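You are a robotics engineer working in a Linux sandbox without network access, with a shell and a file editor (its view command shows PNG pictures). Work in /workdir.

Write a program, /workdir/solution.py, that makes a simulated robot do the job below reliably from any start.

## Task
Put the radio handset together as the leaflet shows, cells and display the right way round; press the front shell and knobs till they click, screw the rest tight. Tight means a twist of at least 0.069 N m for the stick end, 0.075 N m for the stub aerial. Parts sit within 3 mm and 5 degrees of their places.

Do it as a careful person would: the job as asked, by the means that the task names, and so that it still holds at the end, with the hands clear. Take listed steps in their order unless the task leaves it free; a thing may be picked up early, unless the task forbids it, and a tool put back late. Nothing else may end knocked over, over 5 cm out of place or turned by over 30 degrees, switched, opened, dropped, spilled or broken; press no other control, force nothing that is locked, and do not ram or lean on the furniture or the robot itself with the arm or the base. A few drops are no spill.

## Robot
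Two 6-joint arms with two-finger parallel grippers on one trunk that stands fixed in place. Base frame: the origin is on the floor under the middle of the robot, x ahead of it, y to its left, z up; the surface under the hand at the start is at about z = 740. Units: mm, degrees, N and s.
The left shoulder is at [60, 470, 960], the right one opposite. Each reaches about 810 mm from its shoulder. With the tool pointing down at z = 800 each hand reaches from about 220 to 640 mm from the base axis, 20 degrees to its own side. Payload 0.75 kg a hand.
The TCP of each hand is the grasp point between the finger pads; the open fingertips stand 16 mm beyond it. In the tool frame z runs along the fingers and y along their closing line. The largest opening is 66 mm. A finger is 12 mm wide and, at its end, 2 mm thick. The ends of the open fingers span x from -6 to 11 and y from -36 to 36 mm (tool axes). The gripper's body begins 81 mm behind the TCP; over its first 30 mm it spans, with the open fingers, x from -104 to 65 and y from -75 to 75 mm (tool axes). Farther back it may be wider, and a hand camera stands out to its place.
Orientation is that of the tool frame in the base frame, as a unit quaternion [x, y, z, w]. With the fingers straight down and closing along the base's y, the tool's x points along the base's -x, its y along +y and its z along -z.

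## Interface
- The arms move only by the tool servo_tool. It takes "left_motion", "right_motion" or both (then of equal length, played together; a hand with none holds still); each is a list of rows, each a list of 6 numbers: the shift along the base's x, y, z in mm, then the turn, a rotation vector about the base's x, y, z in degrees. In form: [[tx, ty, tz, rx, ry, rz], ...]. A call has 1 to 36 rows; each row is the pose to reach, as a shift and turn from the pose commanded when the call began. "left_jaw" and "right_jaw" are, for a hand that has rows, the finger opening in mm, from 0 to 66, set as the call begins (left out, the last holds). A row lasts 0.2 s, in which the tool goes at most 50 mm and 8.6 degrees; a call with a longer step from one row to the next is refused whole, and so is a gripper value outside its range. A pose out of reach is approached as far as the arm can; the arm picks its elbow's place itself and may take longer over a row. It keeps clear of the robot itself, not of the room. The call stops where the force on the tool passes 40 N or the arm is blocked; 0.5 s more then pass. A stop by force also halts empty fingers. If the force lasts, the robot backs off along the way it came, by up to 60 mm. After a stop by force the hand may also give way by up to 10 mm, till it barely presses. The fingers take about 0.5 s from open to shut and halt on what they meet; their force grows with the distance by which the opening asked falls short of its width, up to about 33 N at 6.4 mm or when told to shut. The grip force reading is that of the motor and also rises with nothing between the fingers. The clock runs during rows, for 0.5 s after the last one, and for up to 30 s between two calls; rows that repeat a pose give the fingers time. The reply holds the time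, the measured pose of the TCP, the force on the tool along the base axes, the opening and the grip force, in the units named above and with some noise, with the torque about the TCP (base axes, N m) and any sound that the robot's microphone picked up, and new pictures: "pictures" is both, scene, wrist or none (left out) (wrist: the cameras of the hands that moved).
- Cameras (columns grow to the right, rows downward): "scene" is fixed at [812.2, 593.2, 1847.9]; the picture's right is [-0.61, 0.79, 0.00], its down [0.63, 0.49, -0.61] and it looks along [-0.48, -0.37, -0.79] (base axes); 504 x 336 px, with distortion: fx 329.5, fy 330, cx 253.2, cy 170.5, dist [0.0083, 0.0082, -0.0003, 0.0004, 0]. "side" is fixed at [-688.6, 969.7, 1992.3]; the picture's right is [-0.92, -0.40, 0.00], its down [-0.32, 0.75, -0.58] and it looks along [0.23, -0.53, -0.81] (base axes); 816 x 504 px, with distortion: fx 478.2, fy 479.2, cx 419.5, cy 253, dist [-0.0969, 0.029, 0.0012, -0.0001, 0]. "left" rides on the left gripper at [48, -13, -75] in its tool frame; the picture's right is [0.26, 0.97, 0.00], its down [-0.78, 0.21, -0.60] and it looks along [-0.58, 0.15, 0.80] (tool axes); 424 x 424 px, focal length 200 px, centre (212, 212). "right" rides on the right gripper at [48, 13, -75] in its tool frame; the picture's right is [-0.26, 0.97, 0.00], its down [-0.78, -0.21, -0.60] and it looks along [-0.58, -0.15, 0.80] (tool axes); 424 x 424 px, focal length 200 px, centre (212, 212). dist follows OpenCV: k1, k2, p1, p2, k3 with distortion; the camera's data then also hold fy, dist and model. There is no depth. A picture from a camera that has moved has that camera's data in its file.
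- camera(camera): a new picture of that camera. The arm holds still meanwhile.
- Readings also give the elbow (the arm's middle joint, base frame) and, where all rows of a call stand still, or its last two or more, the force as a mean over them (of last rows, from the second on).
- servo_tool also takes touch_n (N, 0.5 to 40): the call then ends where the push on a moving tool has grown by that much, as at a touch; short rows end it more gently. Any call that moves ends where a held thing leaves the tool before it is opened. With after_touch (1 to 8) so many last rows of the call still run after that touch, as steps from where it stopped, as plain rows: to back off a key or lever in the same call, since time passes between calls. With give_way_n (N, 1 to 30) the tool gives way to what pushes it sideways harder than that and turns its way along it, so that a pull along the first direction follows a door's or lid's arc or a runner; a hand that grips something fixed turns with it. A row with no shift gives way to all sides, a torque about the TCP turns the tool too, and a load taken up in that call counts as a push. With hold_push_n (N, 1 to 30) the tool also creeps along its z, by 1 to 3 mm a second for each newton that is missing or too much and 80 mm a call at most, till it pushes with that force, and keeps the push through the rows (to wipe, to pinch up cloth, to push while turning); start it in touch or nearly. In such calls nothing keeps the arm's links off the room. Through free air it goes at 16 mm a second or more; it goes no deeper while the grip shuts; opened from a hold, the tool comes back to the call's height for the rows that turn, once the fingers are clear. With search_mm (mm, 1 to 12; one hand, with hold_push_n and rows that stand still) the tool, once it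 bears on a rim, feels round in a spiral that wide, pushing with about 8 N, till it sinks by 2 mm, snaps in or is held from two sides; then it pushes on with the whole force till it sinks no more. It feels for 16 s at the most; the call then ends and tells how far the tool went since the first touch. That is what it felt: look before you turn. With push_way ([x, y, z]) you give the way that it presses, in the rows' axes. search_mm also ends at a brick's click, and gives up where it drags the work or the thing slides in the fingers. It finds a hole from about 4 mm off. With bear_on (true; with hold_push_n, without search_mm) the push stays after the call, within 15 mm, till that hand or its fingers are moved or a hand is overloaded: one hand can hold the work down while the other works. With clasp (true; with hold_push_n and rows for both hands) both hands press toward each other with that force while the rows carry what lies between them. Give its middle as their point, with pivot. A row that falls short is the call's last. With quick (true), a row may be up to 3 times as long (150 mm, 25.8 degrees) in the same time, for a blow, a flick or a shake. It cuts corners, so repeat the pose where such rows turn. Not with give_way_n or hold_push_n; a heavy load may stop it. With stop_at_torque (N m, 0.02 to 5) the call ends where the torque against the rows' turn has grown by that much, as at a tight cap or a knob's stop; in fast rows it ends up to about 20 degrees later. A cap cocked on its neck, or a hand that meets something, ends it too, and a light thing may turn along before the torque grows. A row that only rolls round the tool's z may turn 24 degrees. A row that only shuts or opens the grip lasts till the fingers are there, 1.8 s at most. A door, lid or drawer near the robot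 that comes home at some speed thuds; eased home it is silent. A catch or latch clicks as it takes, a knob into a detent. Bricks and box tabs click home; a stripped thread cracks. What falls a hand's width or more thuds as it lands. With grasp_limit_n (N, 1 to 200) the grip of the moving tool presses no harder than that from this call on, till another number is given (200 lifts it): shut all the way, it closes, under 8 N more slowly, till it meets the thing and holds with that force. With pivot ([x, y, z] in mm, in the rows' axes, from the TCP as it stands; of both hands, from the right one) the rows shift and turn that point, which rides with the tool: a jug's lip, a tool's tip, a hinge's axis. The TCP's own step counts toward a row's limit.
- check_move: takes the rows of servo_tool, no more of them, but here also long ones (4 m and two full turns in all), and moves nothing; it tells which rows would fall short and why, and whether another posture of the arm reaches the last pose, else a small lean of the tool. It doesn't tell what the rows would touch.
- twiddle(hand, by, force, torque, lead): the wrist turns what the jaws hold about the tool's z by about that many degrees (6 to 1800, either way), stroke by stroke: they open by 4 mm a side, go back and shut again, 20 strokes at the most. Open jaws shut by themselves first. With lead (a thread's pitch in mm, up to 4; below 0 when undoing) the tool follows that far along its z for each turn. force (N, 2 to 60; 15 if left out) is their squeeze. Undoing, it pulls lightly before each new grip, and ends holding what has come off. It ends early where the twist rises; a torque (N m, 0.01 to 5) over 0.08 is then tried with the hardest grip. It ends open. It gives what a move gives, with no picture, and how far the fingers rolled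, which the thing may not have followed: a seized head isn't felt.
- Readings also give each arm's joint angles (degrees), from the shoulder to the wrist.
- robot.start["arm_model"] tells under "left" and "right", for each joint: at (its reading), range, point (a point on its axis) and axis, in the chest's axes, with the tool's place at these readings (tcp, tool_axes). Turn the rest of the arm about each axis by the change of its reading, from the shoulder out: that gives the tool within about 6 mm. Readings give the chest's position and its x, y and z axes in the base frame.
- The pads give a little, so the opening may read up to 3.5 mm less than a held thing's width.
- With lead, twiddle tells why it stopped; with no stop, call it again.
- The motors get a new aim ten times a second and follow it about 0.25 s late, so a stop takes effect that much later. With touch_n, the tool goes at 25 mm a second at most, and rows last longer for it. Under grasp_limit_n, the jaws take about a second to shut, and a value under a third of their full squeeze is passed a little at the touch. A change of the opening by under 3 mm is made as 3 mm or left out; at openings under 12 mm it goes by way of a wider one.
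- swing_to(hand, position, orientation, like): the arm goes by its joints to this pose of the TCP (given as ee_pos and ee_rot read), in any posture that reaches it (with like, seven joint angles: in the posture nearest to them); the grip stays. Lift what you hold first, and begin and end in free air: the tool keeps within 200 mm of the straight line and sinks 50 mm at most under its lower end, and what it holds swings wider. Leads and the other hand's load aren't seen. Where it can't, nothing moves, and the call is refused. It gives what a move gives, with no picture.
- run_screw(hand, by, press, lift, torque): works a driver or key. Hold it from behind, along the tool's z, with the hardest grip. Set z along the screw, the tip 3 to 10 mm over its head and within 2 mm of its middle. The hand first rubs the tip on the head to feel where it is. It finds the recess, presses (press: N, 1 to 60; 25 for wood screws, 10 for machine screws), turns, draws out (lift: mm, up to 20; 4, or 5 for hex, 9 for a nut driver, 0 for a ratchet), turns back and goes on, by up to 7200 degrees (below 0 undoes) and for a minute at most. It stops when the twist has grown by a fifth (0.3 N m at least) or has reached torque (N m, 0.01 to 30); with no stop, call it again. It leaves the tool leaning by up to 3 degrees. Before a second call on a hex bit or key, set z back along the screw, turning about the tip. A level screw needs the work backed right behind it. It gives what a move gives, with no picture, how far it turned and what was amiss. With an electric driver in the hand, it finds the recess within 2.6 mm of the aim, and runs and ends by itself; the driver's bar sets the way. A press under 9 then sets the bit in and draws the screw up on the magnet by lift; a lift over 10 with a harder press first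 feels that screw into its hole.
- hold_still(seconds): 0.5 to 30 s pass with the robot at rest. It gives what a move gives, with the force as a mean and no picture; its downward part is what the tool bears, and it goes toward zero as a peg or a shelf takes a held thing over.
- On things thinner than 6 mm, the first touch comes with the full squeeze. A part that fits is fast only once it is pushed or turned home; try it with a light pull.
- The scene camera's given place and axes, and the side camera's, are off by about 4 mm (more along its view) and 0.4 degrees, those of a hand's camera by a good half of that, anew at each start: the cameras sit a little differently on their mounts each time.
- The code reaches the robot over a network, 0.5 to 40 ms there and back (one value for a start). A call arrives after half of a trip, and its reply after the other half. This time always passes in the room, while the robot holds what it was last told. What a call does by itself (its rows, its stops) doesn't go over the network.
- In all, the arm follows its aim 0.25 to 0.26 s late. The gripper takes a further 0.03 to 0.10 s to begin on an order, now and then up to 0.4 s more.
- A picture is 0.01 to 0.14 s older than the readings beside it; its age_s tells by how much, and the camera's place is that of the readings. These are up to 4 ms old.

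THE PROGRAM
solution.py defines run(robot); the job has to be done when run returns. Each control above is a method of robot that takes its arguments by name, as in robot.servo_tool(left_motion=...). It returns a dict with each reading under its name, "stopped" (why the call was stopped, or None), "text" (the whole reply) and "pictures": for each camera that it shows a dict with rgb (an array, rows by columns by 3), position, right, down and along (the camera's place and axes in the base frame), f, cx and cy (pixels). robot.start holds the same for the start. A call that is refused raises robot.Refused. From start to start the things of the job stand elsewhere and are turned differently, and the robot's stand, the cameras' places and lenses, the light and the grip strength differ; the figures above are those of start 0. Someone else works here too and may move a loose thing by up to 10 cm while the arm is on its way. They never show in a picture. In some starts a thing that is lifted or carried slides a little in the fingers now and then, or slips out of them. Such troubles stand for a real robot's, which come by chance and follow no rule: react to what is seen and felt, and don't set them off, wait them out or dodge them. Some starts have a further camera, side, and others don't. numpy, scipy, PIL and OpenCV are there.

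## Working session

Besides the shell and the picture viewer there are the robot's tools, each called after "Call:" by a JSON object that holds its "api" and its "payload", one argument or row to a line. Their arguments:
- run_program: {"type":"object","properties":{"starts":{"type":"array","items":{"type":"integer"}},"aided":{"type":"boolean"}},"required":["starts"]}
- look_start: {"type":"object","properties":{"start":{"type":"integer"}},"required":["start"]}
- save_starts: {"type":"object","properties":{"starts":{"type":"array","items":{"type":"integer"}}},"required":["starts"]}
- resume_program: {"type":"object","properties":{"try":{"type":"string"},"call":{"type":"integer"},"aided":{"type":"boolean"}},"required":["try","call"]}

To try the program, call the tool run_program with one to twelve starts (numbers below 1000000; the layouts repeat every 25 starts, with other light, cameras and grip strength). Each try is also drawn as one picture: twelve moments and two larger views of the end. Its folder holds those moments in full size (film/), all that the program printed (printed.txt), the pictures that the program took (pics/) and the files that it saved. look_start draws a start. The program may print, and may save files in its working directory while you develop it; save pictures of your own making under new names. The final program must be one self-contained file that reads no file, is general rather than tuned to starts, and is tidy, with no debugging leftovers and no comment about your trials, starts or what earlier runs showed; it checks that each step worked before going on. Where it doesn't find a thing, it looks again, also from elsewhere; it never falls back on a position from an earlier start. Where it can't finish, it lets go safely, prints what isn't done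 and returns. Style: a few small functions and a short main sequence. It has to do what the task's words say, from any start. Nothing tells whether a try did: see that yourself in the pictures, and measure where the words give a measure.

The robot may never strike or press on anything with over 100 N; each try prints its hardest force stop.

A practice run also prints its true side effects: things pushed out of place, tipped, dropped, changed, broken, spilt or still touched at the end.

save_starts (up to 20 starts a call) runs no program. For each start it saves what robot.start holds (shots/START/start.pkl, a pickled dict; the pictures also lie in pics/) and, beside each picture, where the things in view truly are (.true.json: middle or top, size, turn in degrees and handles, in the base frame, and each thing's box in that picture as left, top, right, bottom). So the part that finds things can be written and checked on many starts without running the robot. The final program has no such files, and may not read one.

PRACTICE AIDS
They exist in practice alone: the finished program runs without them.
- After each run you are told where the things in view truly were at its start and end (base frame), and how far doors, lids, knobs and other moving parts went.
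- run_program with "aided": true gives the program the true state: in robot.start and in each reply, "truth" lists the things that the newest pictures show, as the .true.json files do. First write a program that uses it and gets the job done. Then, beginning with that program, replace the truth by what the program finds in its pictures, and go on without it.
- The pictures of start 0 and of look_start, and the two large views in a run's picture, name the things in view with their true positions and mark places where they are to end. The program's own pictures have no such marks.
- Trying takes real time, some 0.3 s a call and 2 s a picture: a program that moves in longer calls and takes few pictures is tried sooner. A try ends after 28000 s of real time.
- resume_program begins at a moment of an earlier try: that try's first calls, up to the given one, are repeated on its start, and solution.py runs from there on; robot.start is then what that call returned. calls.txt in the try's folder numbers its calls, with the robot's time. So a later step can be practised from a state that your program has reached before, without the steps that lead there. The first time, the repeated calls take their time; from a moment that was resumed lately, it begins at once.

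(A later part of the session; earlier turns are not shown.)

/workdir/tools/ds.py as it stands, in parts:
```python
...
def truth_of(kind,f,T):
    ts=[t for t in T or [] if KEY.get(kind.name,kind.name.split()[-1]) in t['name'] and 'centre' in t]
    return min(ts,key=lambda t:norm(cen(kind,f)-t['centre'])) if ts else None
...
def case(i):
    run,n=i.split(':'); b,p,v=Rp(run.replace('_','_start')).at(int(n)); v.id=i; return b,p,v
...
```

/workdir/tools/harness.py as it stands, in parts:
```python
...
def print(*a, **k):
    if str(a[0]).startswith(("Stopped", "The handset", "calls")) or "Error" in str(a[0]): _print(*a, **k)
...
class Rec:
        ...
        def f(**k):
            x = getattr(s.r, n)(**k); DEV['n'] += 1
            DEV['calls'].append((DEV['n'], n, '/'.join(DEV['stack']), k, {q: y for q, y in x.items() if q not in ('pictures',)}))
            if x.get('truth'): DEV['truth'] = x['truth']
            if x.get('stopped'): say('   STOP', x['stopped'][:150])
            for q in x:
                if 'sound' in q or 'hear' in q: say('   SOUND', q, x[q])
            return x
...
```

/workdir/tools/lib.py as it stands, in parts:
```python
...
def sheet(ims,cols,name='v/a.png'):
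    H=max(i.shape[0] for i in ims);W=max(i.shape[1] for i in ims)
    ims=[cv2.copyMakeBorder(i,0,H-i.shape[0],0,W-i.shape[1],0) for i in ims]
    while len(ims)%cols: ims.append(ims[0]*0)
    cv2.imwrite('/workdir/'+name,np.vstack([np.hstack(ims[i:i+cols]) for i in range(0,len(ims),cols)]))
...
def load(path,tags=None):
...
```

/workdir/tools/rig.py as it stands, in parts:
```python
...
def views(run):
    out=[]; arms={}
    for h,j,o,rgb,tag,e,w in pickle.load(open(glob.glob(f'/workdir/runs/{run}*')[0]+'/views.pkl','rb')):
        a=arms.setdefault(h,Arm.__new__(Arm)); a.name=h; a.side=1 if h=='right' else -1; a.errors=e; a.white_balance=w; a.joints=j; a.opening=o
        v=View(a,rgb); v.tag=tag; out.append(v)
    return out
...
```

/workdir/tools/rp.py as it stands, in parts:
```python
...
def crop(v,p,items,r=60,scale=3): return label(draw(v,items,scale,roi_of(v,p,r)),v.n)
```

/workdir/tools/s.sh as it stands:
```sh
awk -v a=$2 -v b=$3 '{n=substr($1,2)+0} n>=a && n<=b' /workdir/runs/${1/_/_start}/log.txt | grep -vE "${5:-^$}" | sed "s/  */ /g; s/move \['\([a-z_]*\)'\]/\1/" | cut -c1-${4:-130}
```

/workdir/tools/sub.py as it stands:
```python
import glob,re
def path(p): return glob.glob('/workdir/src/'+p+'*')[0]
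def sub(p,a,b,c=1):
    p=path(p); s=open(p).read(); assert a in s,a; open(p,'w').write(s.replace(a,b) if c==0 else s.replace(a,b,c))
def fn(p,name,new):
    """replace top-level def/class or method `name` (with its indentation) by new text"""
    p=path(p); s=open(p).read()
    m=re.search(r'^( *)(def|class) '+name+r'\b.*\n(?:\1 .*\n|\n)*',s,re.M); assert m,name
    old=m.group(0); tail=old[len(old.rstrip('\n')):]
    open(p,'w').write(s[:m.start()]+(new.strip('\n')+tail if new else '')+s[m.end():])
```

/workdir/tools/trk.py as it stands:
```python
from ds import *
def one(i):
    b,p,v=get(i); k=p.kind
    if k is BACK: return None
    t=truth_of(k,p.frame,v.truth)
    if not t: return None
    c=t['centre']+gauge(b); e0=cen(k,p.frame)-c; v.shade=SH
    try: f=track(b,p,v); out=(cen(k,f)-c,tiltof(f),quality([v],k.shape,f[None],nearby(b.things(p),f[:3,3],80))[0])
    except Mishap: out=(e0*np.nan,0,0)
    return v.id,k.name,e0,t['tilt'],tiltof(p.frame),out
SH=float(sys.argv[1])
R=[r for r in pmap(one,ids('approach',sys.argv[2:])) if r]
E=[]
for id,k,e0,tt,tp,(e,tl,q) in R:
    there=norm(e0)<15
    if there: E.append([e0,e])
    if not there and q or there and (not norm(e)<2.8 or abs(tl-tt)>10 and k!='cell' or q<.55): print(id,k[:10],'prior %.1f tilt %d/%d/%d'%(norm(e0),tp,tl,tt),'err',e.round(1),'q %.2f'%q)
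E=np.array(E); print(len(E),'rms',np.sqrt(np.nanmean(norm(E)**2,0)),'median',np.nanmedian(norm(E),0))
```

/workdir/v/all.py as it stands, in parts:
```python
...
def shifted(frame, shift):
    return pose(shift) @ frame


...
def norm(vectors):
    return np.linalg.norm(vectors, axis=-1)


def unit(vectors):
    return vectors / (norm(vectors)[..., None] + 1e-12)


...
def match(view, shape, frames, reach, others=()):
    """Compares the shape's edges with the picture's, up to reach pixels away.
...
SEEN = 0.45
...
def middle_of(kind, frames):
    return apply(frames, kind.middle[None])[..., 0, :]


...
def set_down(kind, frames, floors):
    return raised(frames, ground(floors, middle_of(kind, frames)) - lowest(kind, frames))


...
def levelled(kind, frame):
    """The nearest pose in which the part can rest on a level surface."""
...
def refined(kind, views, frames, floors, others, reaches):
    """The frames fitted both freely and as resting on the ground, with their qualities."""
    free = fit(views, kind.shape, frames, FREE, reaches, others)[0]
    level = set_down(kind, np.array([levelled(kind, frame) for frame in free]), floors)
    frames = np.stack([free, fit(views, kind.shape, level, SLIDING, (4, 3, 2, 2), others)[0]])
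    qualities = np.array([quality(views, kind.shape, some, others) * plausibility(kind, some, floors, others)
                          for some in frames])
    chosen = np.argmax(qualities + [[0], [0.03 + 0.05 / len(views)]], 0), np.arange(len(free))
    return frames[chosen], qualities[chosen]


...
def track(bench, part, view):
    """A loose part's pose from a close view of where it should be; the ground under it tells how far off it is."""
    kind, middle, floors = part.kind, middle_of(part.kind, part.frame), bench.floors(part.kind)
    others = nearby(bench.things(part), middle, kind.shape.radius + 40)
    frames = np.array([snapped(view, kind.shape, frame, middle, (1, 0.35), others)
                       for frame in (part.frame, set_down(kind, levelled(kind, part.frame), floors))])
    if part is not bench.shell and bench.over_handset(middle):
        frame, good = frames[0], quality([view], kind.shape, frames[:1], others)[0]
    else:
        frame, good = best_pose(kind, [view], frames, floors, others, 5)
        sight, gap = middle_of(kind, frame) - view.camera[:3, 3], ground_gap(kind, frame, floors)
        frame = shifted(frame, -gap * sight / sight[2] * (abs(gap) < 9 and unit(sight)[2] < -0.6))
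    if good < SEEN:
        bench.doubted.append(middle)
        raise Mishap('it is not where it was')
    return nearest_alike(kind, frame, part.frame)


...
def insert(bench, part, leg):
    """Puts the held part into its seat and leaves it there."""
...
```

View /workdir/v/a.png

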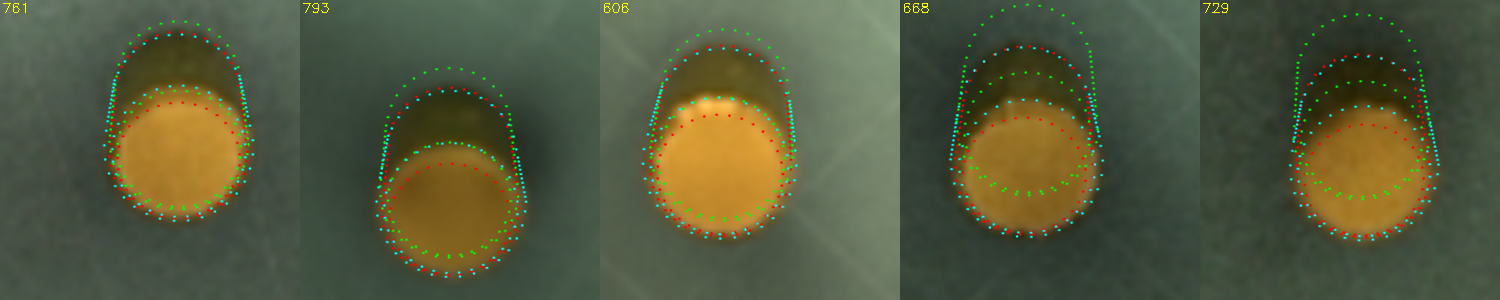

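```bash
cd /workdir/tools && python trk.py .8 034 030 > /tmp/t0.txt; python - <<'E'
from sub import *
sub('f',"""    level = set_down(kind, np.array([levelled(kind, frame) for frame in free]), floors)
""","""    level = set_down(kind, np.array([levelled(kind, frame) for frame in (free if views[1:] else frames)]), floors)
""")
E
python trk.py .8 034 030 > /tmp/t1.txt; tail -1 /tmp/t0.txt /tmp/t1.txt 2>/dev/null || (tail -n1 /tmp/t0.txt; tail -n1 /tmp/t1.txt); grep -v "prior [0-9][0-9][0-9]\." /tmp/t1.txt | cut -c1-100 | head -60; wc -l /tmp/t0.txt /tmp/t1.txt
```

```text
484 rms [2.11 1.91] median [0.9  0.78]
484 rms [2.11 1.77] median [0.9  0.78]
030_202:152 display prior 0.5 tilt 179/179/90 err [ 1.6  0.3 -0.4] q 0.56
030_203:278 yellow tog prior 10.3 tilt 2/2/0 err [-3.9  0.1  9.6] q 0.72
030_203:475 potentiome prior 3.3 tilt 0/0/0 err [ 1.   1.3 -3.3] q 1.06
030_203:506 potentiome prior 3.5 tilt 0/0/0 err [ 1.5  1.2 -3.5] q 1.01
030_203:545 potentiome prior 3.4 tilt 0/0/0 err [ 0.8  1.4 -3.3] q 1.05
030_204:433 potentiome prior 3.7 tilt 0/0/0 err [ 3.3 -0.1 -3.6] q 1.09
030_204:475 potentiome prior 4.6 tilt 0/0/0 err [ 2.  -0.3 -4.3] q 1.11
030_204:496 red gimbal prior 2.4 tilt 22/22/22 err [ 5.1 -0.   0.8] q 0.44
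030_204:552 blue gimba prior 2.6 tilt 21/21/20 err [2.4 1.5 0.4] q 0.68
030_207:158 display prior 0.6 tilt 179/0/0 err [nan nan nan] q 0.00
030_210:261 red toggle prior 9.8 tilt 5/5/0 err [-2.1  3.8  9. ] q 0.78
030_213:629 knob prior 0.4 tilt 0/0/0 err [0.7 0.1 0.2] q 0.48
034_302:129 display prior 0.2 tilt 179/179/90 err [ 1.   0.  -0.4] q 0.67
034_304:50 red gimbal prior 2.0 tilt 23/23/22 err [ 1.9 -0.6  2.3] q 1.00
034_307:257 white togg prior 0.3 tilt 0/0/0 err [-0.2  0.1 -0.3] q 0.49
034_307:277 white togg prior 0.7 tilt 0/0/0 err [-0.3  0.3 -0.3] q 0.49
034_308:621 knob prior 0.7 tilt 0/0/0 err [-0.3 -0.7  0.2] q 0.47
034_308:659 knob prior 0.8 tilt 0/5/0 err [ 2.7 -0.3  0.8] q 0.60
034_308:805 stick end prior 2.1 tilt 90/90/90 err [ 2.4  1.6 -0.2] q 0.89
034_309:50 blue gimba prior 2.8 tilt 0/2/0 err [-5.2 -6.9  1. ] q 0.45
034_309:52 blue gimba prior 8.7 tilt 2/3/0 err [-6.7 -5.9  1.7] q 0.45
034_309:235 red toggle prior 1.8 tilt 0/1/0 err [ 0.8 -4.5 -0.5] q 0.92
034_309:308 yellow tog prior 3.7 tilt 89/95/90 err [ 1.4 -5.3  0.4] q 0.77
034_309:310 yellow tog prior 5.8 tilt 90/90/90 err [-0.1 -5.6 -0.2] q 0.90
034_309:324 yellow tog prior 2.0 tilt 89/90/90 err [ 4.4 -2.  -0.2] q 0.90
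034_309:326 yellow tog prior 4.8 tilt 90/90/90 err [ 4.4 -2.4 -0.2] q 0.92
034_309:363 green togg prior 6.8 tilt 1/1/0 err [-6.4 -4.4 -0.1] q 0.81
034_309:365 green togg prior 7.8 tilt 1/0/0 err [-7.2 -3.9 -0.3] q 0.74
034_309:406 white togg prior 6.9 tilt 1/1/0 err [-0.5 -5.8 -0.2] q 0.53
034_309:424 white togg prior 3.9 tilt 0/0/0 err [-0.3 -6.  -0.3] q 0.51
034_309:753 white togg prior 6.9 tilt 1/0/0 err [-0.1 -6.5 -0.3] q 0.52
034_310:50 blue gimba prior 2.2 tilt 24/23/29 err [ 5.6  2.1 -1.3] q 0.28
034_310:52 blue gimba prior 6.1 tilt 23/24/29 err [ 7.8  2.  -0.8] q 0.63
034_319:70 radio modu prior 0.9 tilt 89/90/90 err [-2.9 -3.5 -0.2] q 0.63
034_319:166 display prior 1.6 tilt 0/0/0 err [-1.6  0.   0.6] q 0.54
034_319:234 yellow tog prior 1.0 tilt 0/0/0 err [ 2.7 -1.  -0.3] q 0.85
034_319:290 white togg prior 1.0 tilt 0/0/0 err [-4.6 -2.6 -0.3] q 0.52
034_319:309 white togg prior 2.9 tilt 0/0/0 err [-4.7 -2.8 -0.3] q 0.52
034_320:50 blue gimba prior 2.6 tilt 21/21/19 err [ 2.4 -1.7  0.1] q 0.50
484 rms [2.11 1.77] median [0.9  0.78]
   71 /tmp/t0.txt
   67 /tmp/t1.txt
  138 total
```

```bash
cd /workdir/tools && python - <<'E'
from sub import *
sub('i',"    if good < SEEN:\n        bench.doubted","    if good < SEEN - 0.06:\n        bench.doubted")
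E
cat > /tmp/a.py <<'E'
import sys; sys.path.insert(0,'/workdir/tools')
from ds import *
ims=[]
for i in ['030_203:278','030_210:261','030_203:475','030_204:475','034_310:50','030_207:158','030_204:496','034_309:50']:
    b,p,v=case(i); k=p.kind; t=truth_of(k,p.frame,v.truth)
    try: f=track(b,p,v)
    except Mishap: f=p.frame
    print(i,t['centre'],t['foot_top_z'],b.mat[:3,3],f[:3,3])
    ims.append(crop(v,middle_of(k,p.frame),[(k.shape,p.frame,(0,0,255)),(k.shape,f,(0,255,0))],90 if 'gim' in k.name else 60,2 if 'gim' in k.name else 3))
sheet(ims,4)
E
python /tmp/a.py
```

```text
030_203:278 [466.0, 435.0, 768.0] [744.0, 791.0] [461.41 -20.06 754.  ] [464.49 434.94 754.02]
030_210:261 [388.0, 461.0, 768.0] [744.0, 791.0] [513.01 -70.07 754.  ] [389.54 462.56 753.49]
030_203:475 [399.0, 432.0, 764.0] [744.0, 783.0] [461.41 -20.06 754.  ] [401.43 433.19 741.04]
030_204:475 [427.0, 484.0, 764.0] [744.0, 783.0] [509.27  31.56 754.  ] [428.26 485.23 740.05]
034_310:50 [675.0, -59.0, 774.0] [740.0, 808.0] [513.12 -69.45 754.  ] [673.68 -56.22 750.07]
030_207:158 [311.0, 360.0, 753.0] [740.0, 767.0] [458.16 -19.37 754.  ] [309.34 360.65 767.14]
030_204:496 [681.0, 50.0, 772.0] [740.0, 804.0] [509.27  31.56 754.  ] [675.79  52.15 749.99]
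034_309:50 [748.0, -351.0, 765.0] [740.0, 789.0] [563.82 -69.38 754.  ] [ 745.76 -357.08  741.24]
```

View /workdir/v/a.png

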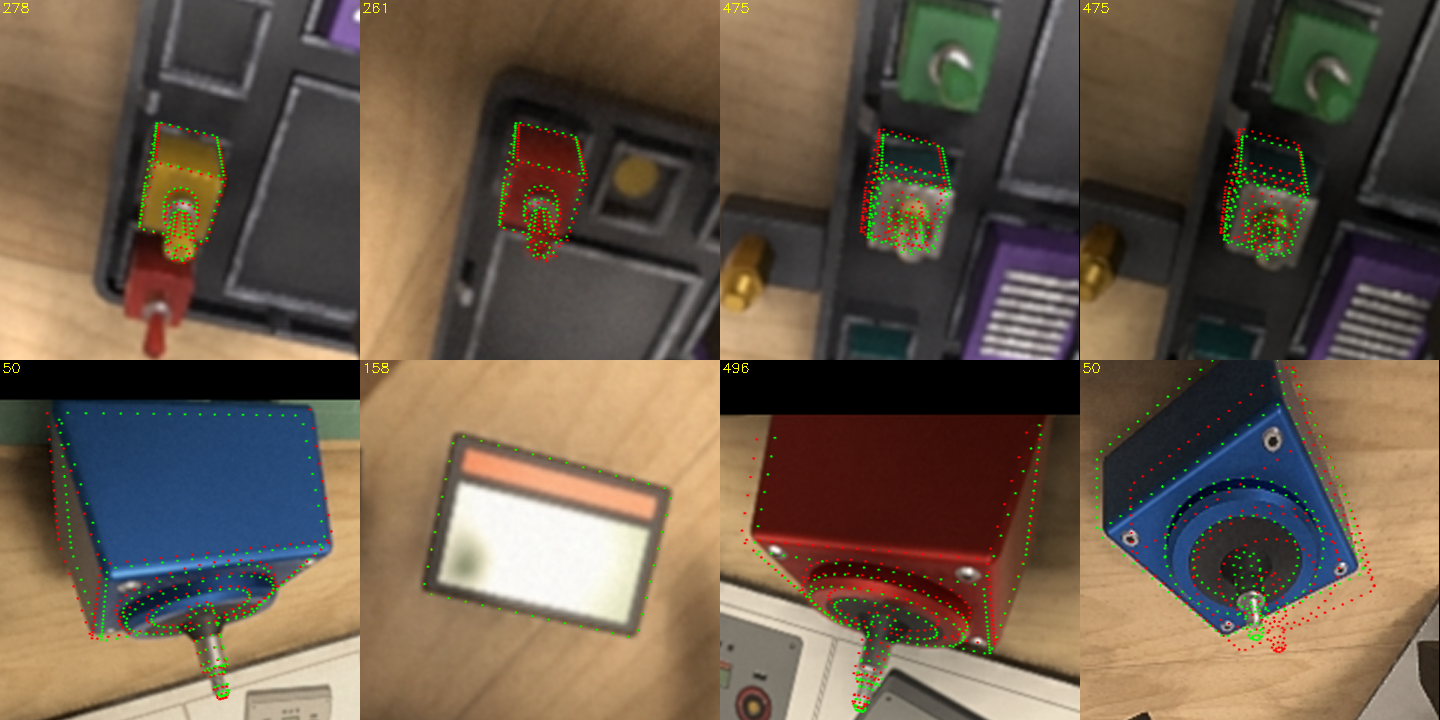

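```bash
cd /workdir/tools && python - <<'E'
from sub import *
sub('i',"""        frame = shifted(frame, -gap * sight / sight[2] * (abs(gap) < 9 and unit(sight)[2] < -0.6))
""","""        if kind.size[0] < 30 and abs(gap) < 12 and unit(sight)[2] < -0.6:
            frame = shifted(frame, -gap * sight / sight[2])
""")
sub('i',"the ground under it tells how far off it is.","the ground tells how far off a small one is.")
E
cd ..; tools/s.sh 034_301 445 480 140 "free_hands|handset" | head -40; tools/s.sh 034_308 48 85 140 "free_hands|handset" | head -40
```

```text
[445] track [450.9 -50.4 754.1] tilt 0 moved [ 0.2 -0.4 -1. 0.2 0.4 -0.3] q 0.93 truth err [-2. -1.4 -0.2] tilt 0 yaw -172.0
[447] straddle [-0.6 1.6 -2.9 0. -0.1 0.1] F [-5.7, 7.2, 0.5] w 59.9
[448] straddle [-1.3 2.1 -4.1 0.3 0.3 0. ] F [-5.9, 7.6, 0.6] w 59.9
[449] straddle [-1. 2.3 -5.7 0.7 0.4 0. ] F [-4.6, 5.2, 0.0] w 59.9
[450] straddle [ 3.5 -5.2 17.3 -1.4 -1. -0.2] F [-0.4, 1.5, -1.3] w 59.9
[451] straddle [ 1.9 -2. 5.9 -0.8 -0.7 0.2] F [3.6, -3.2, -2.1] w 59.9
[452] straddle [-0.9 0.1 -2.8 0.2 0.2 0.1] F [-1.4, 2.4, 1.1] w 59.9
[453] straddle [-0.7 1.7 -7.2 0.3 0.2 0.3] F [2.7, -4.1, 0.8] w 59.9
[454] straddle [-0.9 -0.2 5.7 0.1 -0.1 -0.3] F [1.9, -2.5, -2.5] w 59.9
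[455] straddle [-1.2 1.7 -2.1 0.2 0.3 0.1] F [-5.3, 6.7, 0.8] w 59.9
[456] straddle [-1.4 1.4 -2.9 0.5 0.1 0.2] F [-7.1, 7.2, 0.1] w 59.9
[457] straddle [-0.8 1. -3.3 0.2 0.4 0.2] F [0.1, 0.7, 1.1] w 59.9
[458] straddle [ 2.9 -2.3 8.7 -0.6 -0.8 -0.1] F [5.0, -5.8, -0.9] w 59.9
[459] straddle [-2.8 1.2 -8.2 0.3 0.4 -0.3] F [1.2, -1.7, 0.4] w 59.9
[459] MISHAP move_on/straddle something is in the way
[459] == part 11 red gimbal real 934s cpu 65s
[463] SEEK
[473] found [450.7 -49.9 755.1] tilt 0 False truth err [-2.4 -0.8 0.8] tilt 0 yaw -172.0
[473] == part 11 red gimbal real 955s cpu 66s
[473] plan left cost 8.7 final True w 50.0 open 60.0 tilt 15/15 from [450.7 -49.9 755.1] tilt 0 to [478.7 577. 743.2] tilt 0
[476] track [451. -50.3 754.1] tilt 0 moved [ 0.4 -0.4 -1. 0.1 0.3 0.1] q 0.96 truth err [-1.9 -1.3 -0.2] tilt 0 yaw -172.0
[478] straddle [-1.2 2. -3.9 0.3 0.5 -0.1] F [-5.3, 7.3, 1.2] w 59.9
[479] straddle [-0.5 1.5 -2.5 0.3 0.3 0. ] F [-6.5, 7.6, 0.1] w 59.9
[480] straddle [ 1.4 -1.2 4.7 -0.5 -0.6 0. ] F [5.3, -5.4, -1.3] w 59.9
[48] stock [ 454.7 -120.9 754. ] []
[48] == part 12 blue gimbal real 213s cpu 37s
[48] plan left cost 26.9 final False w 7.0 open 17.0 tilt 37/50 from [618.5 32.9 749.7] tilt 21 to [444.7 299.1 740. ] tilt 0
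[50] track [617.2 35.9 750.1] tilt 21 moved [-1.4 2.9 0.4 3.9 -0.1 0.6] q 0.63 truth err [-5.1 1.1 0.3] tilt 19 yaw 13.0
[52] straddle [-0.8 1.3 0.6 0.3 0.2 -0. ] F [-7.3, 5.3, 0.4] w 16.8
[53] straddle [ 5.6 -5. 30.8 -1.5 -2.2 0.1] F [-14.1, 10.3, 3.3] w 16.8
[54] straddle [ 4.8 -4.2 30.5 -1.4 -1.8 -0.3] F [-10.0, 7.3, 3.9] w 16.8
[55] straddle [ 4.2 -2.3 24.3 -0.9 -1.4 0.1] F [-6.1, 3.5, 3.8] w 16.8
[56] straddle [ 5.2 -4. 29.8 -1.2 -2. -0.2] F [-16.9, 12.5, 4.1] w 16.8
[57] straddle [ 3.3 -1.7 19.5 -0.6 -1.4 0.2] F [-11.0, 8.3, 6.1] w 16.8
[58] straddle [ 2.2 -1.1 17.6 -0.5 -1.1 -0.3] F [-15.1, 9.0, 3.7] w 16.8
[59] straddle [ 1.5 -2.4 15.5 -1.1 -0.9 -0.3] F [-14.3, 10.1, 3.9] w 16.8
[59] MISHAP move_on/straddle something is in the way
[59] == part 12 blue gimbal real 243s cpu 37s
[64] SEEK
[76] found [618.2 35.5 750.6] tilt 18 False truth err [-5.1 0.5 1.1] tilt 19 yaw 13.0
[76] == part 12 blue gimbal real 279s cpu 38s
[76] plan left cost 27.1 final False w 7.0 open 17.0 tilt 33/50 from [618.2 35.5 750.6] tilt 18 to [364.7 299.1 740. ] tilt 0
[78] track [617.9 35.5 748.6] tilt 18 moved [-0.3 0. -2. -0.7 -0.1 1.1] q 0.81 truth err [-5.4 0.9 -0.8] tilt 19 yaw 13.0
[80] straddle [-1. 0.2 -1.1 0.2 0.4 -0.1] F [-7.6, 6.6, 0.9] w 17.2
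[81] straddle [-0. -1.1 0.3 -0. 0.2 0.2] F [-3.7, 3.5, 1.8] w 17.2
[83] lift [-1.5 -0.1 0.5 0. 0.4 0. ] F [8.1, -7.0, -3.3] w 5.6
[84] lift [-2.8 1.2 -4.2 0.7 0.4 -0.2] F [0.0, 0.1, -2.6] w 5.6
```

```bash
cd /workdir; cat tools/cl.py; python tools/cl.py 034_start308 51 60; python tools/cl.py 034_start301 446 460
```

```text
"""cl.py RUN a b : calls with joints"""
from rp import *
R=Rp(sys.argv[1]); np.set_printoptions(precision=1)
for n,name,tag,k,r in R.calls:
    if int(sys.argv[2])<=n<=int(sys.argv[3]) and name!='camera':
        h='left' if 'left_motion' in k or k.get('hand')=='left' else 'right'; m=np.array(k.get(h+'_motion',[[0]*6]))
        print(n,tag.split('/')[-1],h[0],len(m),m[-1],'J',np.delete(r[h+'_joint angles'],2),np.array(r[h+'_ee_pos']),(r['stopped'] or '')[:40],[l for l in r['text'].split('\n') if 'short' in l or 'note' in l][:1] or '')
51 straddle l 4 [0. 0. 0. 0. 0. 0.] J [34.4 60.1 43.  16.1 38.4 -2.8] [624.4  41.7 838.3]  
52 straddle l 4 [  6.   -2.2 -12.8   3.9   0.4   0.7] J [35.2 66.5 31.4  9.5 45.4  2.3] [631.7  38.7 825. ]  
53 straddle l 6 [ -0.6  -4.7 -16.3  -0.5  -0.3   0.1] J [35.6 66.4 30.3  9.5 43.6  2.6] [635.8  29.6 838.5]  
54 straddle l 5 [ -1.7   6.  -10.2   1.    1.2  -0. ] J [35.5 66.5 30.1  9.9 44.2  2.1] [634.8  30.7 838.3]  
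55 straddle l 5 [-1.7 -2.6 -2.8 -0.  -0.1  0. ] J [35.5 66.7 30.6  9.5 44.   2.5] [634.7  32.1 831.8]  
56 straddle l 4 [-0.8 -0.2 -2.7  0.1  0.1 -0.2] J [35.6 66.4 30.3  9.5 43.9  2.3] [635.6  30.5 837.4]  
57 straddle l 5 [ 1.7  3.6 -3.3  0.1  0.2  0.3] J [35.6 66.8 31.3  9.2 43.4  2.7] [633.5  32.9 827.1]  
58 straddle l 4 [ 1.6 -1.5  4.8 -0.3 -0.3 -0.1] J [35.5 66.7 31.6  9.7 43.5  1.9] [632.7  33.3 825. ]  
59 straddle l 4 [-2.5 -3.2 -1.5 -0.1  0.2 -0.1] J [35.5 66.8 31.9 10.5 43.   1.6] [631.9  32.3 822.9]  
60 free_hands l 6 [12.1  1.5 83.8 -3.1 -4.3  0.5] J [35.2 66.  28.7  9.3 46.2  2.8] [637.6  33.8 850.5]  
446 straddle l 4 [0. 0. 0. 0. 0. 0.] J [ 50.8  61.5  37.9   6.4  67.4 140.7] [444.7 -34.1 808.4]  
447 straddle l 4 [  4.8 -10.8 -15.4   0.7   0.5   0. ] J [ 50.9  68.1  27.1   6.2  71.6 141.4] [450.3 -43.7 796.4]  
448 straddle l 3 [-0.4  0.3 -1.2  0.2  0.1 -0. ] J [ 50.9  68.6  26.2   6.3  72.4 141.4] [449.6 -43.3 795.1]  
449 straddle l 3 [-0.3  0.2 -0.6  0.1  0.1 -0. ] J [ 51.   69.8  24.1   6.1  73.8 141.6] [450.2 -43.1 793.5]  
450 straddle l 3 [ 5.5 -8.7 39.5 -3.4 -2.3  0.1] J [ 51.   69.6  20.4   6.4  75.1 141.5] [454.5 -50.7 816.6]  
451 straddle l 4 [-0.1  1.9 -3.7  0.6  0.   0. ] J [ 51.   68.4  24.8   6.2  72.5 141.6] [452.9 -47.4 805.1]  
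452 straddle l 3 [ -5.7   6.9 -35.9   2.8   2.3  -0.1] J [ 51.   69.7  23.7   6.2  73.7 141.7] [450.2 -45.5 796.3]  
453 straddle l 6 [  2.7   0.9 -20.6  -0.4  -0.1  -0.1] J [ 50.9  70.7  26.5   6.3  70.1 141.3] [450.3 -43.5 772.1]  
454 straddle l 3 [ 2.  -8.2 36.6 -2.2 -1.8 -0.4] J [ 51.1  69.9  25.6   6.3  71.4 141. ] [450.1 -45.5 784.9]  
455 straddle l 3 [ -1.6   7.5 -34.5   2.    1.8   0.8] J [ 50.9  69.9  27.1   6.5  70.2 141.1] [449.8 -43.6 777.1]  
456 straddle l 3 [-2.3 -0.9 -0.5  0.4 -0.1 -0.3] J [ 51.1  70.2  26.5   6.1  70.5 141.4] [449.6 -43.7 776.3]  
457 straddle l 3 [ 2.1  1.1  0.7 -0.2  0.  -0.1] J [ 50.9  70.6  25.9   6.5  70.7 141.3] [450.1 -44.1 775.9]  
458 straddle l 3 [ 3.7 -8.1 36.  -2.3 -2.2 -0.3] J [ 50.9  70.4  24.1   6.1  71.4 141.1] [453.7 -47.6 788. ]  
459 straddle l 3 [ -6.6   7.3 -38.7   2.6   2.3   0. ] J [ 51.   70.5  27.    6.6  69.9 140.7] [448.2 -44.  770.9]  
460 free_hands l 5 [ 3.4 -4.1 43.3 -1.9 -1.5  0.1] J [ 51.1  69.8  25.3   6.5  72.6 141.1] [447.9 -44.  787. ]  
```

```bash
cd /workdir; cat > tools/el.py <<'E'
import pickle,glob,re,sys,numpy as np
np.set_printoptions(precision=1,suppress=True,linewidth=150)
A=[]
for d in sorted(sum((glob.glob(f'/workdir/runs/{p}*/') for p in sys.argv[1:]),[])):
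    C={n:(k,x) for n,name,st,k,x in pickle.load(open(d+'rec.pkl','rb'))[1]}; cur=[]
    for l in open(d+'log.txt'):
        m=re.match(r"\[(\d+)\]\s+move \['straddle'\] \[(.*?)\] F",l)
        if m:
            k,x=C[int(m.group(1))]; h='left' if 'left_motion' in k else 'right'; J=np.delete(x[h+'_joint angles'],2)
            cur.append((J[2],J[1],*np.array(m.group(2).split(),float)[:3]))
        elif cur: c=np.array(cur); A.append((c[-1,0],c[-1,1],len(c),abs(c[:,4]).max(),np.linalg.norm(c[-1,2:]),c[:,4].min())); cur=[]
A=np.array(A)
for a,b in zip((15,24,28,32,36,40,45,50,60,80),(24,28,32,36,40,45,50,60,80,150)):
    s=A[(A[:,0]>=a)&(A[:,0]<b)]
    if len(s): print(a,b,len(s),'lift',s[:,1].mean().round(),'calls',s[:,2].mean().round(1),'max z err mean/max',s[:,3].mean().round(1),s[:,3].max(),'final',s[:,4].mean().round(1),s[:,4].max().round(1),'deepest',s[:,5].min())
E
python tools/el.py 034 030
```

```text
24 28 4 lift 70.0 calls 7.5 max z err mean/max 7.6 17.3 final 2.9 8.7 deepest -8.2
28 32 10 lift 68.0 calls 3.5 max z err mean/max 6.0 30.8 final 2.6 15.8 deepest -9.4
32 36 15 lift 67.0 calls 4.0 max z err mean/max 4.2 16.1 final 2.4 18.3 deepest -16.1
36 40 19 lift 65.0 calls 3.7 max z err mean/max 2.6 5.0 final 1.1 2.0 deepest -4.9
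40 45 19 lift 64.0 calls 3.2 max z err mean/max 2.4 5.6 final 1.1 2.1 deepest -5.6
45 50 19 lift 60.0 calls 2.7 max z err mean/max 1.7 3.3 final 1.2 1.9 deepest -3.3
50 60 36 lift 55.0 calls 2.7 max z err mean/max 1.5 4.0 final 1.0 1.7 deepest -2.6
60 80 186 lift 48.0 calls 2.8 max z err mean/max 2.0 80.1 final 1.4 27.2 deepest -5.9
80 150 273 lift 31.0 calls 2.6 max z err mean/max 1.3 23.6 final 1.2 23.7 deepest -11.9
```

```bash
cd /workdir && wc -l src/*.py && cat src/e_arm.py
```

```text
  202 src/a_geometry.py
  143 src/b_models.py
  157 src/c_vision.py
   40 src/d_calibration.py
  194 src/e_arm.py
  204 src/f_finding.py
  150 src/g_bench.py
  169 src/h_planning.py
  261 src/i_watching.py
  312 src/j_handling.py
 1832 total
# ---------------------------------------------------------------- arms

ROWS_PER_CALL, LONGEST_SPAN = 36, 590
STIFFNESS = np.array([0.75, 4.6, 5.0, 0.17, 0.65, 0.17])  # N m per degree
STILL = np.array([0.02, 0.02, 0.025, 0.06, 0.06, 0.15])


class Mishap(Exception):
    """A step did not go as planned."""


class Arm:
    """One arm. Its joints trail their aims by a lag that depends on the way they last moved."""

    def __init__(self, robot, name):
        self.robot, self.name, self.side, self.other = robot, name, 1 if name == 'right' else -1, None
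        self.errors, self.white_balance = np.zeros(18), np.ones(3, np.float32)
        self.lag_rising = np.array([-0.18, 0.25, -0.1, -0.1, -0.3, -0.25])
        self.lag_falling = np.array([0.15, 2.55, 0.7, 0.17, 0.22, 0.15])
        self.held, self.taken_at, self.clicked, self.aim_known = None, None, False, False
        self.read(robot.start)
        self.aim = self.joints

    def read(self, reply):
        """Takes over a reply's readings; the tool's position refines the rounded joint angles."""
        joints = np.delete(reply[self.name + '_joint angles'], 2).astype(float)
        slopes = jacobian(self.side, joints)[:3]
        miss = reply[self.name + '_ee_pos'] - forward(self.side, joints)[:3, 3]
        self.joints = joints + slopes.T @ np.linalg.solve(slopes @ slopes.T + 20 * np.eye(3), miss)
        self.opening = reply[self.name + '_gripper_width']
        self.twist = reply[self.name + '_wrist_torque'][2]
        self.clicked |= any(sound in str(reply.get('heard')) for sound in ('snap', 'click'))
        self.reply = reply

    def call(self, control, aim, **arguments):
        try:
            self.read(getattr(self.robot, control)(**arguments))
        except self.robot.Refused as refusal:
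            raise Mishap(refusal) from refusal
        self.aim = aim
        if self.reply['stopped']:
            self.other.read(self.reply)
            self.other.lose_aim()
            self.lose_aim()
            raise Mishap(self.reply['stopped'])

    def base(self, errors):
        return pose(shoulder(self.side) + errors[..., 12:15], errors[..., 15:]) @ pose(-shoulder(self.side))

    def true_pose(self, joints, errors=None):
        errors = self.errors if errors is None else errors
        return self.base(errors) @ forward(self.side, joints + errors[..., :6])

    def mount(self, errors=None):
        return nudged(camera_mount(self.side), (self.errors if errors is None else errors)[..., 6:12])

    @property
    def tool(self):
        return self.true_pose(self.joints)

    def height_over(self, tool):
        return self.tool[2, 3] - tool[2, 3]

    def joints_for(self, tool):
        return inverse(self.side, inv(self.base(self.errors)) @ tool) - self.errors[:6]

    def strain(self, tools):
        """A cost for each tool pose that grows toward the limits of the joints, and is infinite beyond."""
        waist, lift, elbow, twist, wrist, roll = np.moveaxis(self.joints_for(tools), -1, 0)
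        margins = np.stack([100 - abs(waist), (69.5 - lift) * 2, lift + 45, elbow - 20, 140 - elbow, (125 - abs(twist)) / 2,
                            wrist - 14, 123 - wrist, (168 - abs(roll)) / 2])
        return np.where(margins.min(0) < 0, np.inf, (np.maximum(0, 1 - margins / 15) ** 2).sum(0))

    def within_reach(self, tool):
        """The pose, drawn toward the shoulder if it lies too far out."""
        wrist = tool[:3, 3] - tool[:3, 2] * HAND - shoulder(self.side)
        excess = norm(wrist[:2]) - np.sqrt(LONGEST_SPAN ** 2 - wrist[2] ** 2)
        return shifted(tool, -max(0, excess) * unit(wrist * (1, 1, 0)))

    def in_steps(self, aims):
        """The joint aims, with more of them between those that lie too far apart for one row."""
        poses = forward(self.side, aims)
        steps, widest = step_between(poses[:-1], poses[1:]), 7 if np.ptp(aims[:, :5], axis=0).any() else 20
        counts = np.maximum(norm(steps[:, :3]) / 40, norm(steps[:, 3:]) / widest).astype(int) + 1
        finer = np.vstack([aims[0]] + [np.linspace(a, b, n + 1)[1:] for a, b, n in zip(aims, aims[1:], counts)])
        return finer if counts.max() == 1 else self.in_steps(finer)

    def send(self, aims, opening=None, **options):
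        """Plays joint aims as rows."""
        aims = self.in_steps(np.vstack([self.aim, aims]))[1:]
        if opening is not None:
            options[self.name + '_jaw'] = float(opening)
        for chunk in np.array_split(aims, (len(aims) - 1) // ROWS_PER_CALL + 1):
            rows = step_between(forward(self.side, self.aim), forward(self.side, chunk))
            self.call('servo_tool', chunk[-1], **{self.name + '_motion': rows.tolist()}, **options)

    def lags(self, joints):
        """The lags of rising and of falling joints; the shoulder's grow with the reach."""
        sag = np.eye(6)[1] * (norm((forward(self.side, joints)[:3, 3] - shoulder(self.side))[:2]) / 450 - 1)
        return self.lag_rising + 0.6 * sag, self.lag_falling + 1.9 * sag

    def follow(self, path, learn=0.2, **options):
        """Leads the joints along a path, taking up their play first and at each reversal."""
        path = np.vstack([self.joints, path])
        idle = np.ptp(path, axis=0) < STILL
        path[:, idle] = self.joints[idle]
        lag, way, aims = self.joints - self.aim, np.zeros(6), []
        for start, end in zip(path, path[1:]):
            way = np.where(abs(end - start) * len(path) > STILL, np.sign(end - start), way)
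            lag = np.select([way > 0, way < 0], self.lags(end), lag)
            aims += [end - lag] if aims else [start - lag, end - lag]
        self.send(aims + aims[-1:], **options)
        if self.miss(self.true_pose(path[-1])) > 25:
            self.lose_aim()
            raise Mishap('the arm does not follow')
        miss = np.clip(self.joints - path[-1], -1, 1) * learn * self.aim_known
        self.lag_rising += miss * (way > 0)
        self.lag_falling += miss * (way < 0)

    def line(self, start, end, pace):
        """The joint angles along a straight line, pace mm apart."""
        step = step_between(start, end)
        count = int(max(norm(step[:3]), 5 * norm(step[3:])) / pace) + 1
        return self.joints_for(nudged(start, np.linspace(0 * step, step, count + 1)[1:]))

    def move(self, target, pace=15, **options):
        self.follow(self.line(self.tool, target, pace), **options)

    def bear_down(self, target, force):
        """Aims past the target by as much as each joint gives under a vertical force, so that the push is straight."""
        joints = self.joints_for(target)
        way = -jacobian(self.side, joints)[2] * np.degrees(1) / 1000
        lag = np.where(way > 0.05, self.lag_rising, (self.lag_rising + self.lag_falling) / 2)
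        aim = joints - lag + way * force / STIFFNESS
        self.send(np.linspace(self.aim, aim, 4)[[1, 2, 3, 3, 3]])

    def resting_aim(self):
        """The aim at which friction keeps every joint where it is, whatever the hand lets go of."""
        return self.joints - np.mean(self.lags(self.joints), 0)

    def lose_aim(self):
        self.aim, self.aim_known = self.resting_aim(), False

    def relax(self):
        self.send([self.resting_aim()] * 2)

    @property
    def rolled(self):
        return self.aim[5] * self.side

    def roll(self, angle, **options):
        """Turns the last joint alone; the angle grows the way that a screw goes in."""
        self.send([np.r_[self.aim[:5], angle * self.side]], **options)

    def miss(self, target):
        return norm(step_between(self.tool @ pose(Z * FINGERTIP), target @ pose(Z * FINGERTIP)) * (1, 1, 0.5, 1, 1, 1))

    def settle(self, target, tolerance):
        lags = self.lag_rising.copy(), self.lag_falling.copy()
        for _ in range(6):
            if self.miss(target) < tolerance:
                return
            self.move(target)
        if self.miss(target) > tolerance + 3:
            self.lag_rising, self.lag_falling = lags
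            raise Mishap('something is in the way')

    def feel_round(self, width):
        """Feels for an opening in a spiral, pushing down, and tells whether it found one."""
        before, lag = self.tool, self.joints - self.aim
        with contextlib.suppress(Mishap):
            self.send([self.aim] * 2, hold_push_n=5, search_mm=width, push_way=[0, 0, -1])
            self.aim, self.aim_known = self.joints - lag, False
        return self.height_over(before) < -2.5 or 'it sank' in str(self.reply['stopped'])

    def swing(self, target):
        """Goes through free air by the joints; this also sets the aim anew."""
        aim = self.joints_for(target) - (0, 1, 0.4, 0, 0, 0)
        tool = forward(self.side, aim)
        self.call('swing_to', aim, hand=self.name, position=tool[:3, 3].tolist(), like=np.insert(aim, 2, 0).tolist(),
                  orientation=Rotation.from_matrix(tool[:3, :3]).as_quat().tolist())
        self.aim_known = True

    def find_aim(self):
        if not self.aim_known:
            self.swing(raised(self.tool, 5))

    def grip(self, opening):
        self.send([self.aim] * 4, opening)

    def look(self, shade=HAND_SHADE):
        return View(self, self.robot.camera(camera=self.name)['pictures'][self.name]['rgb'], shade)
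```

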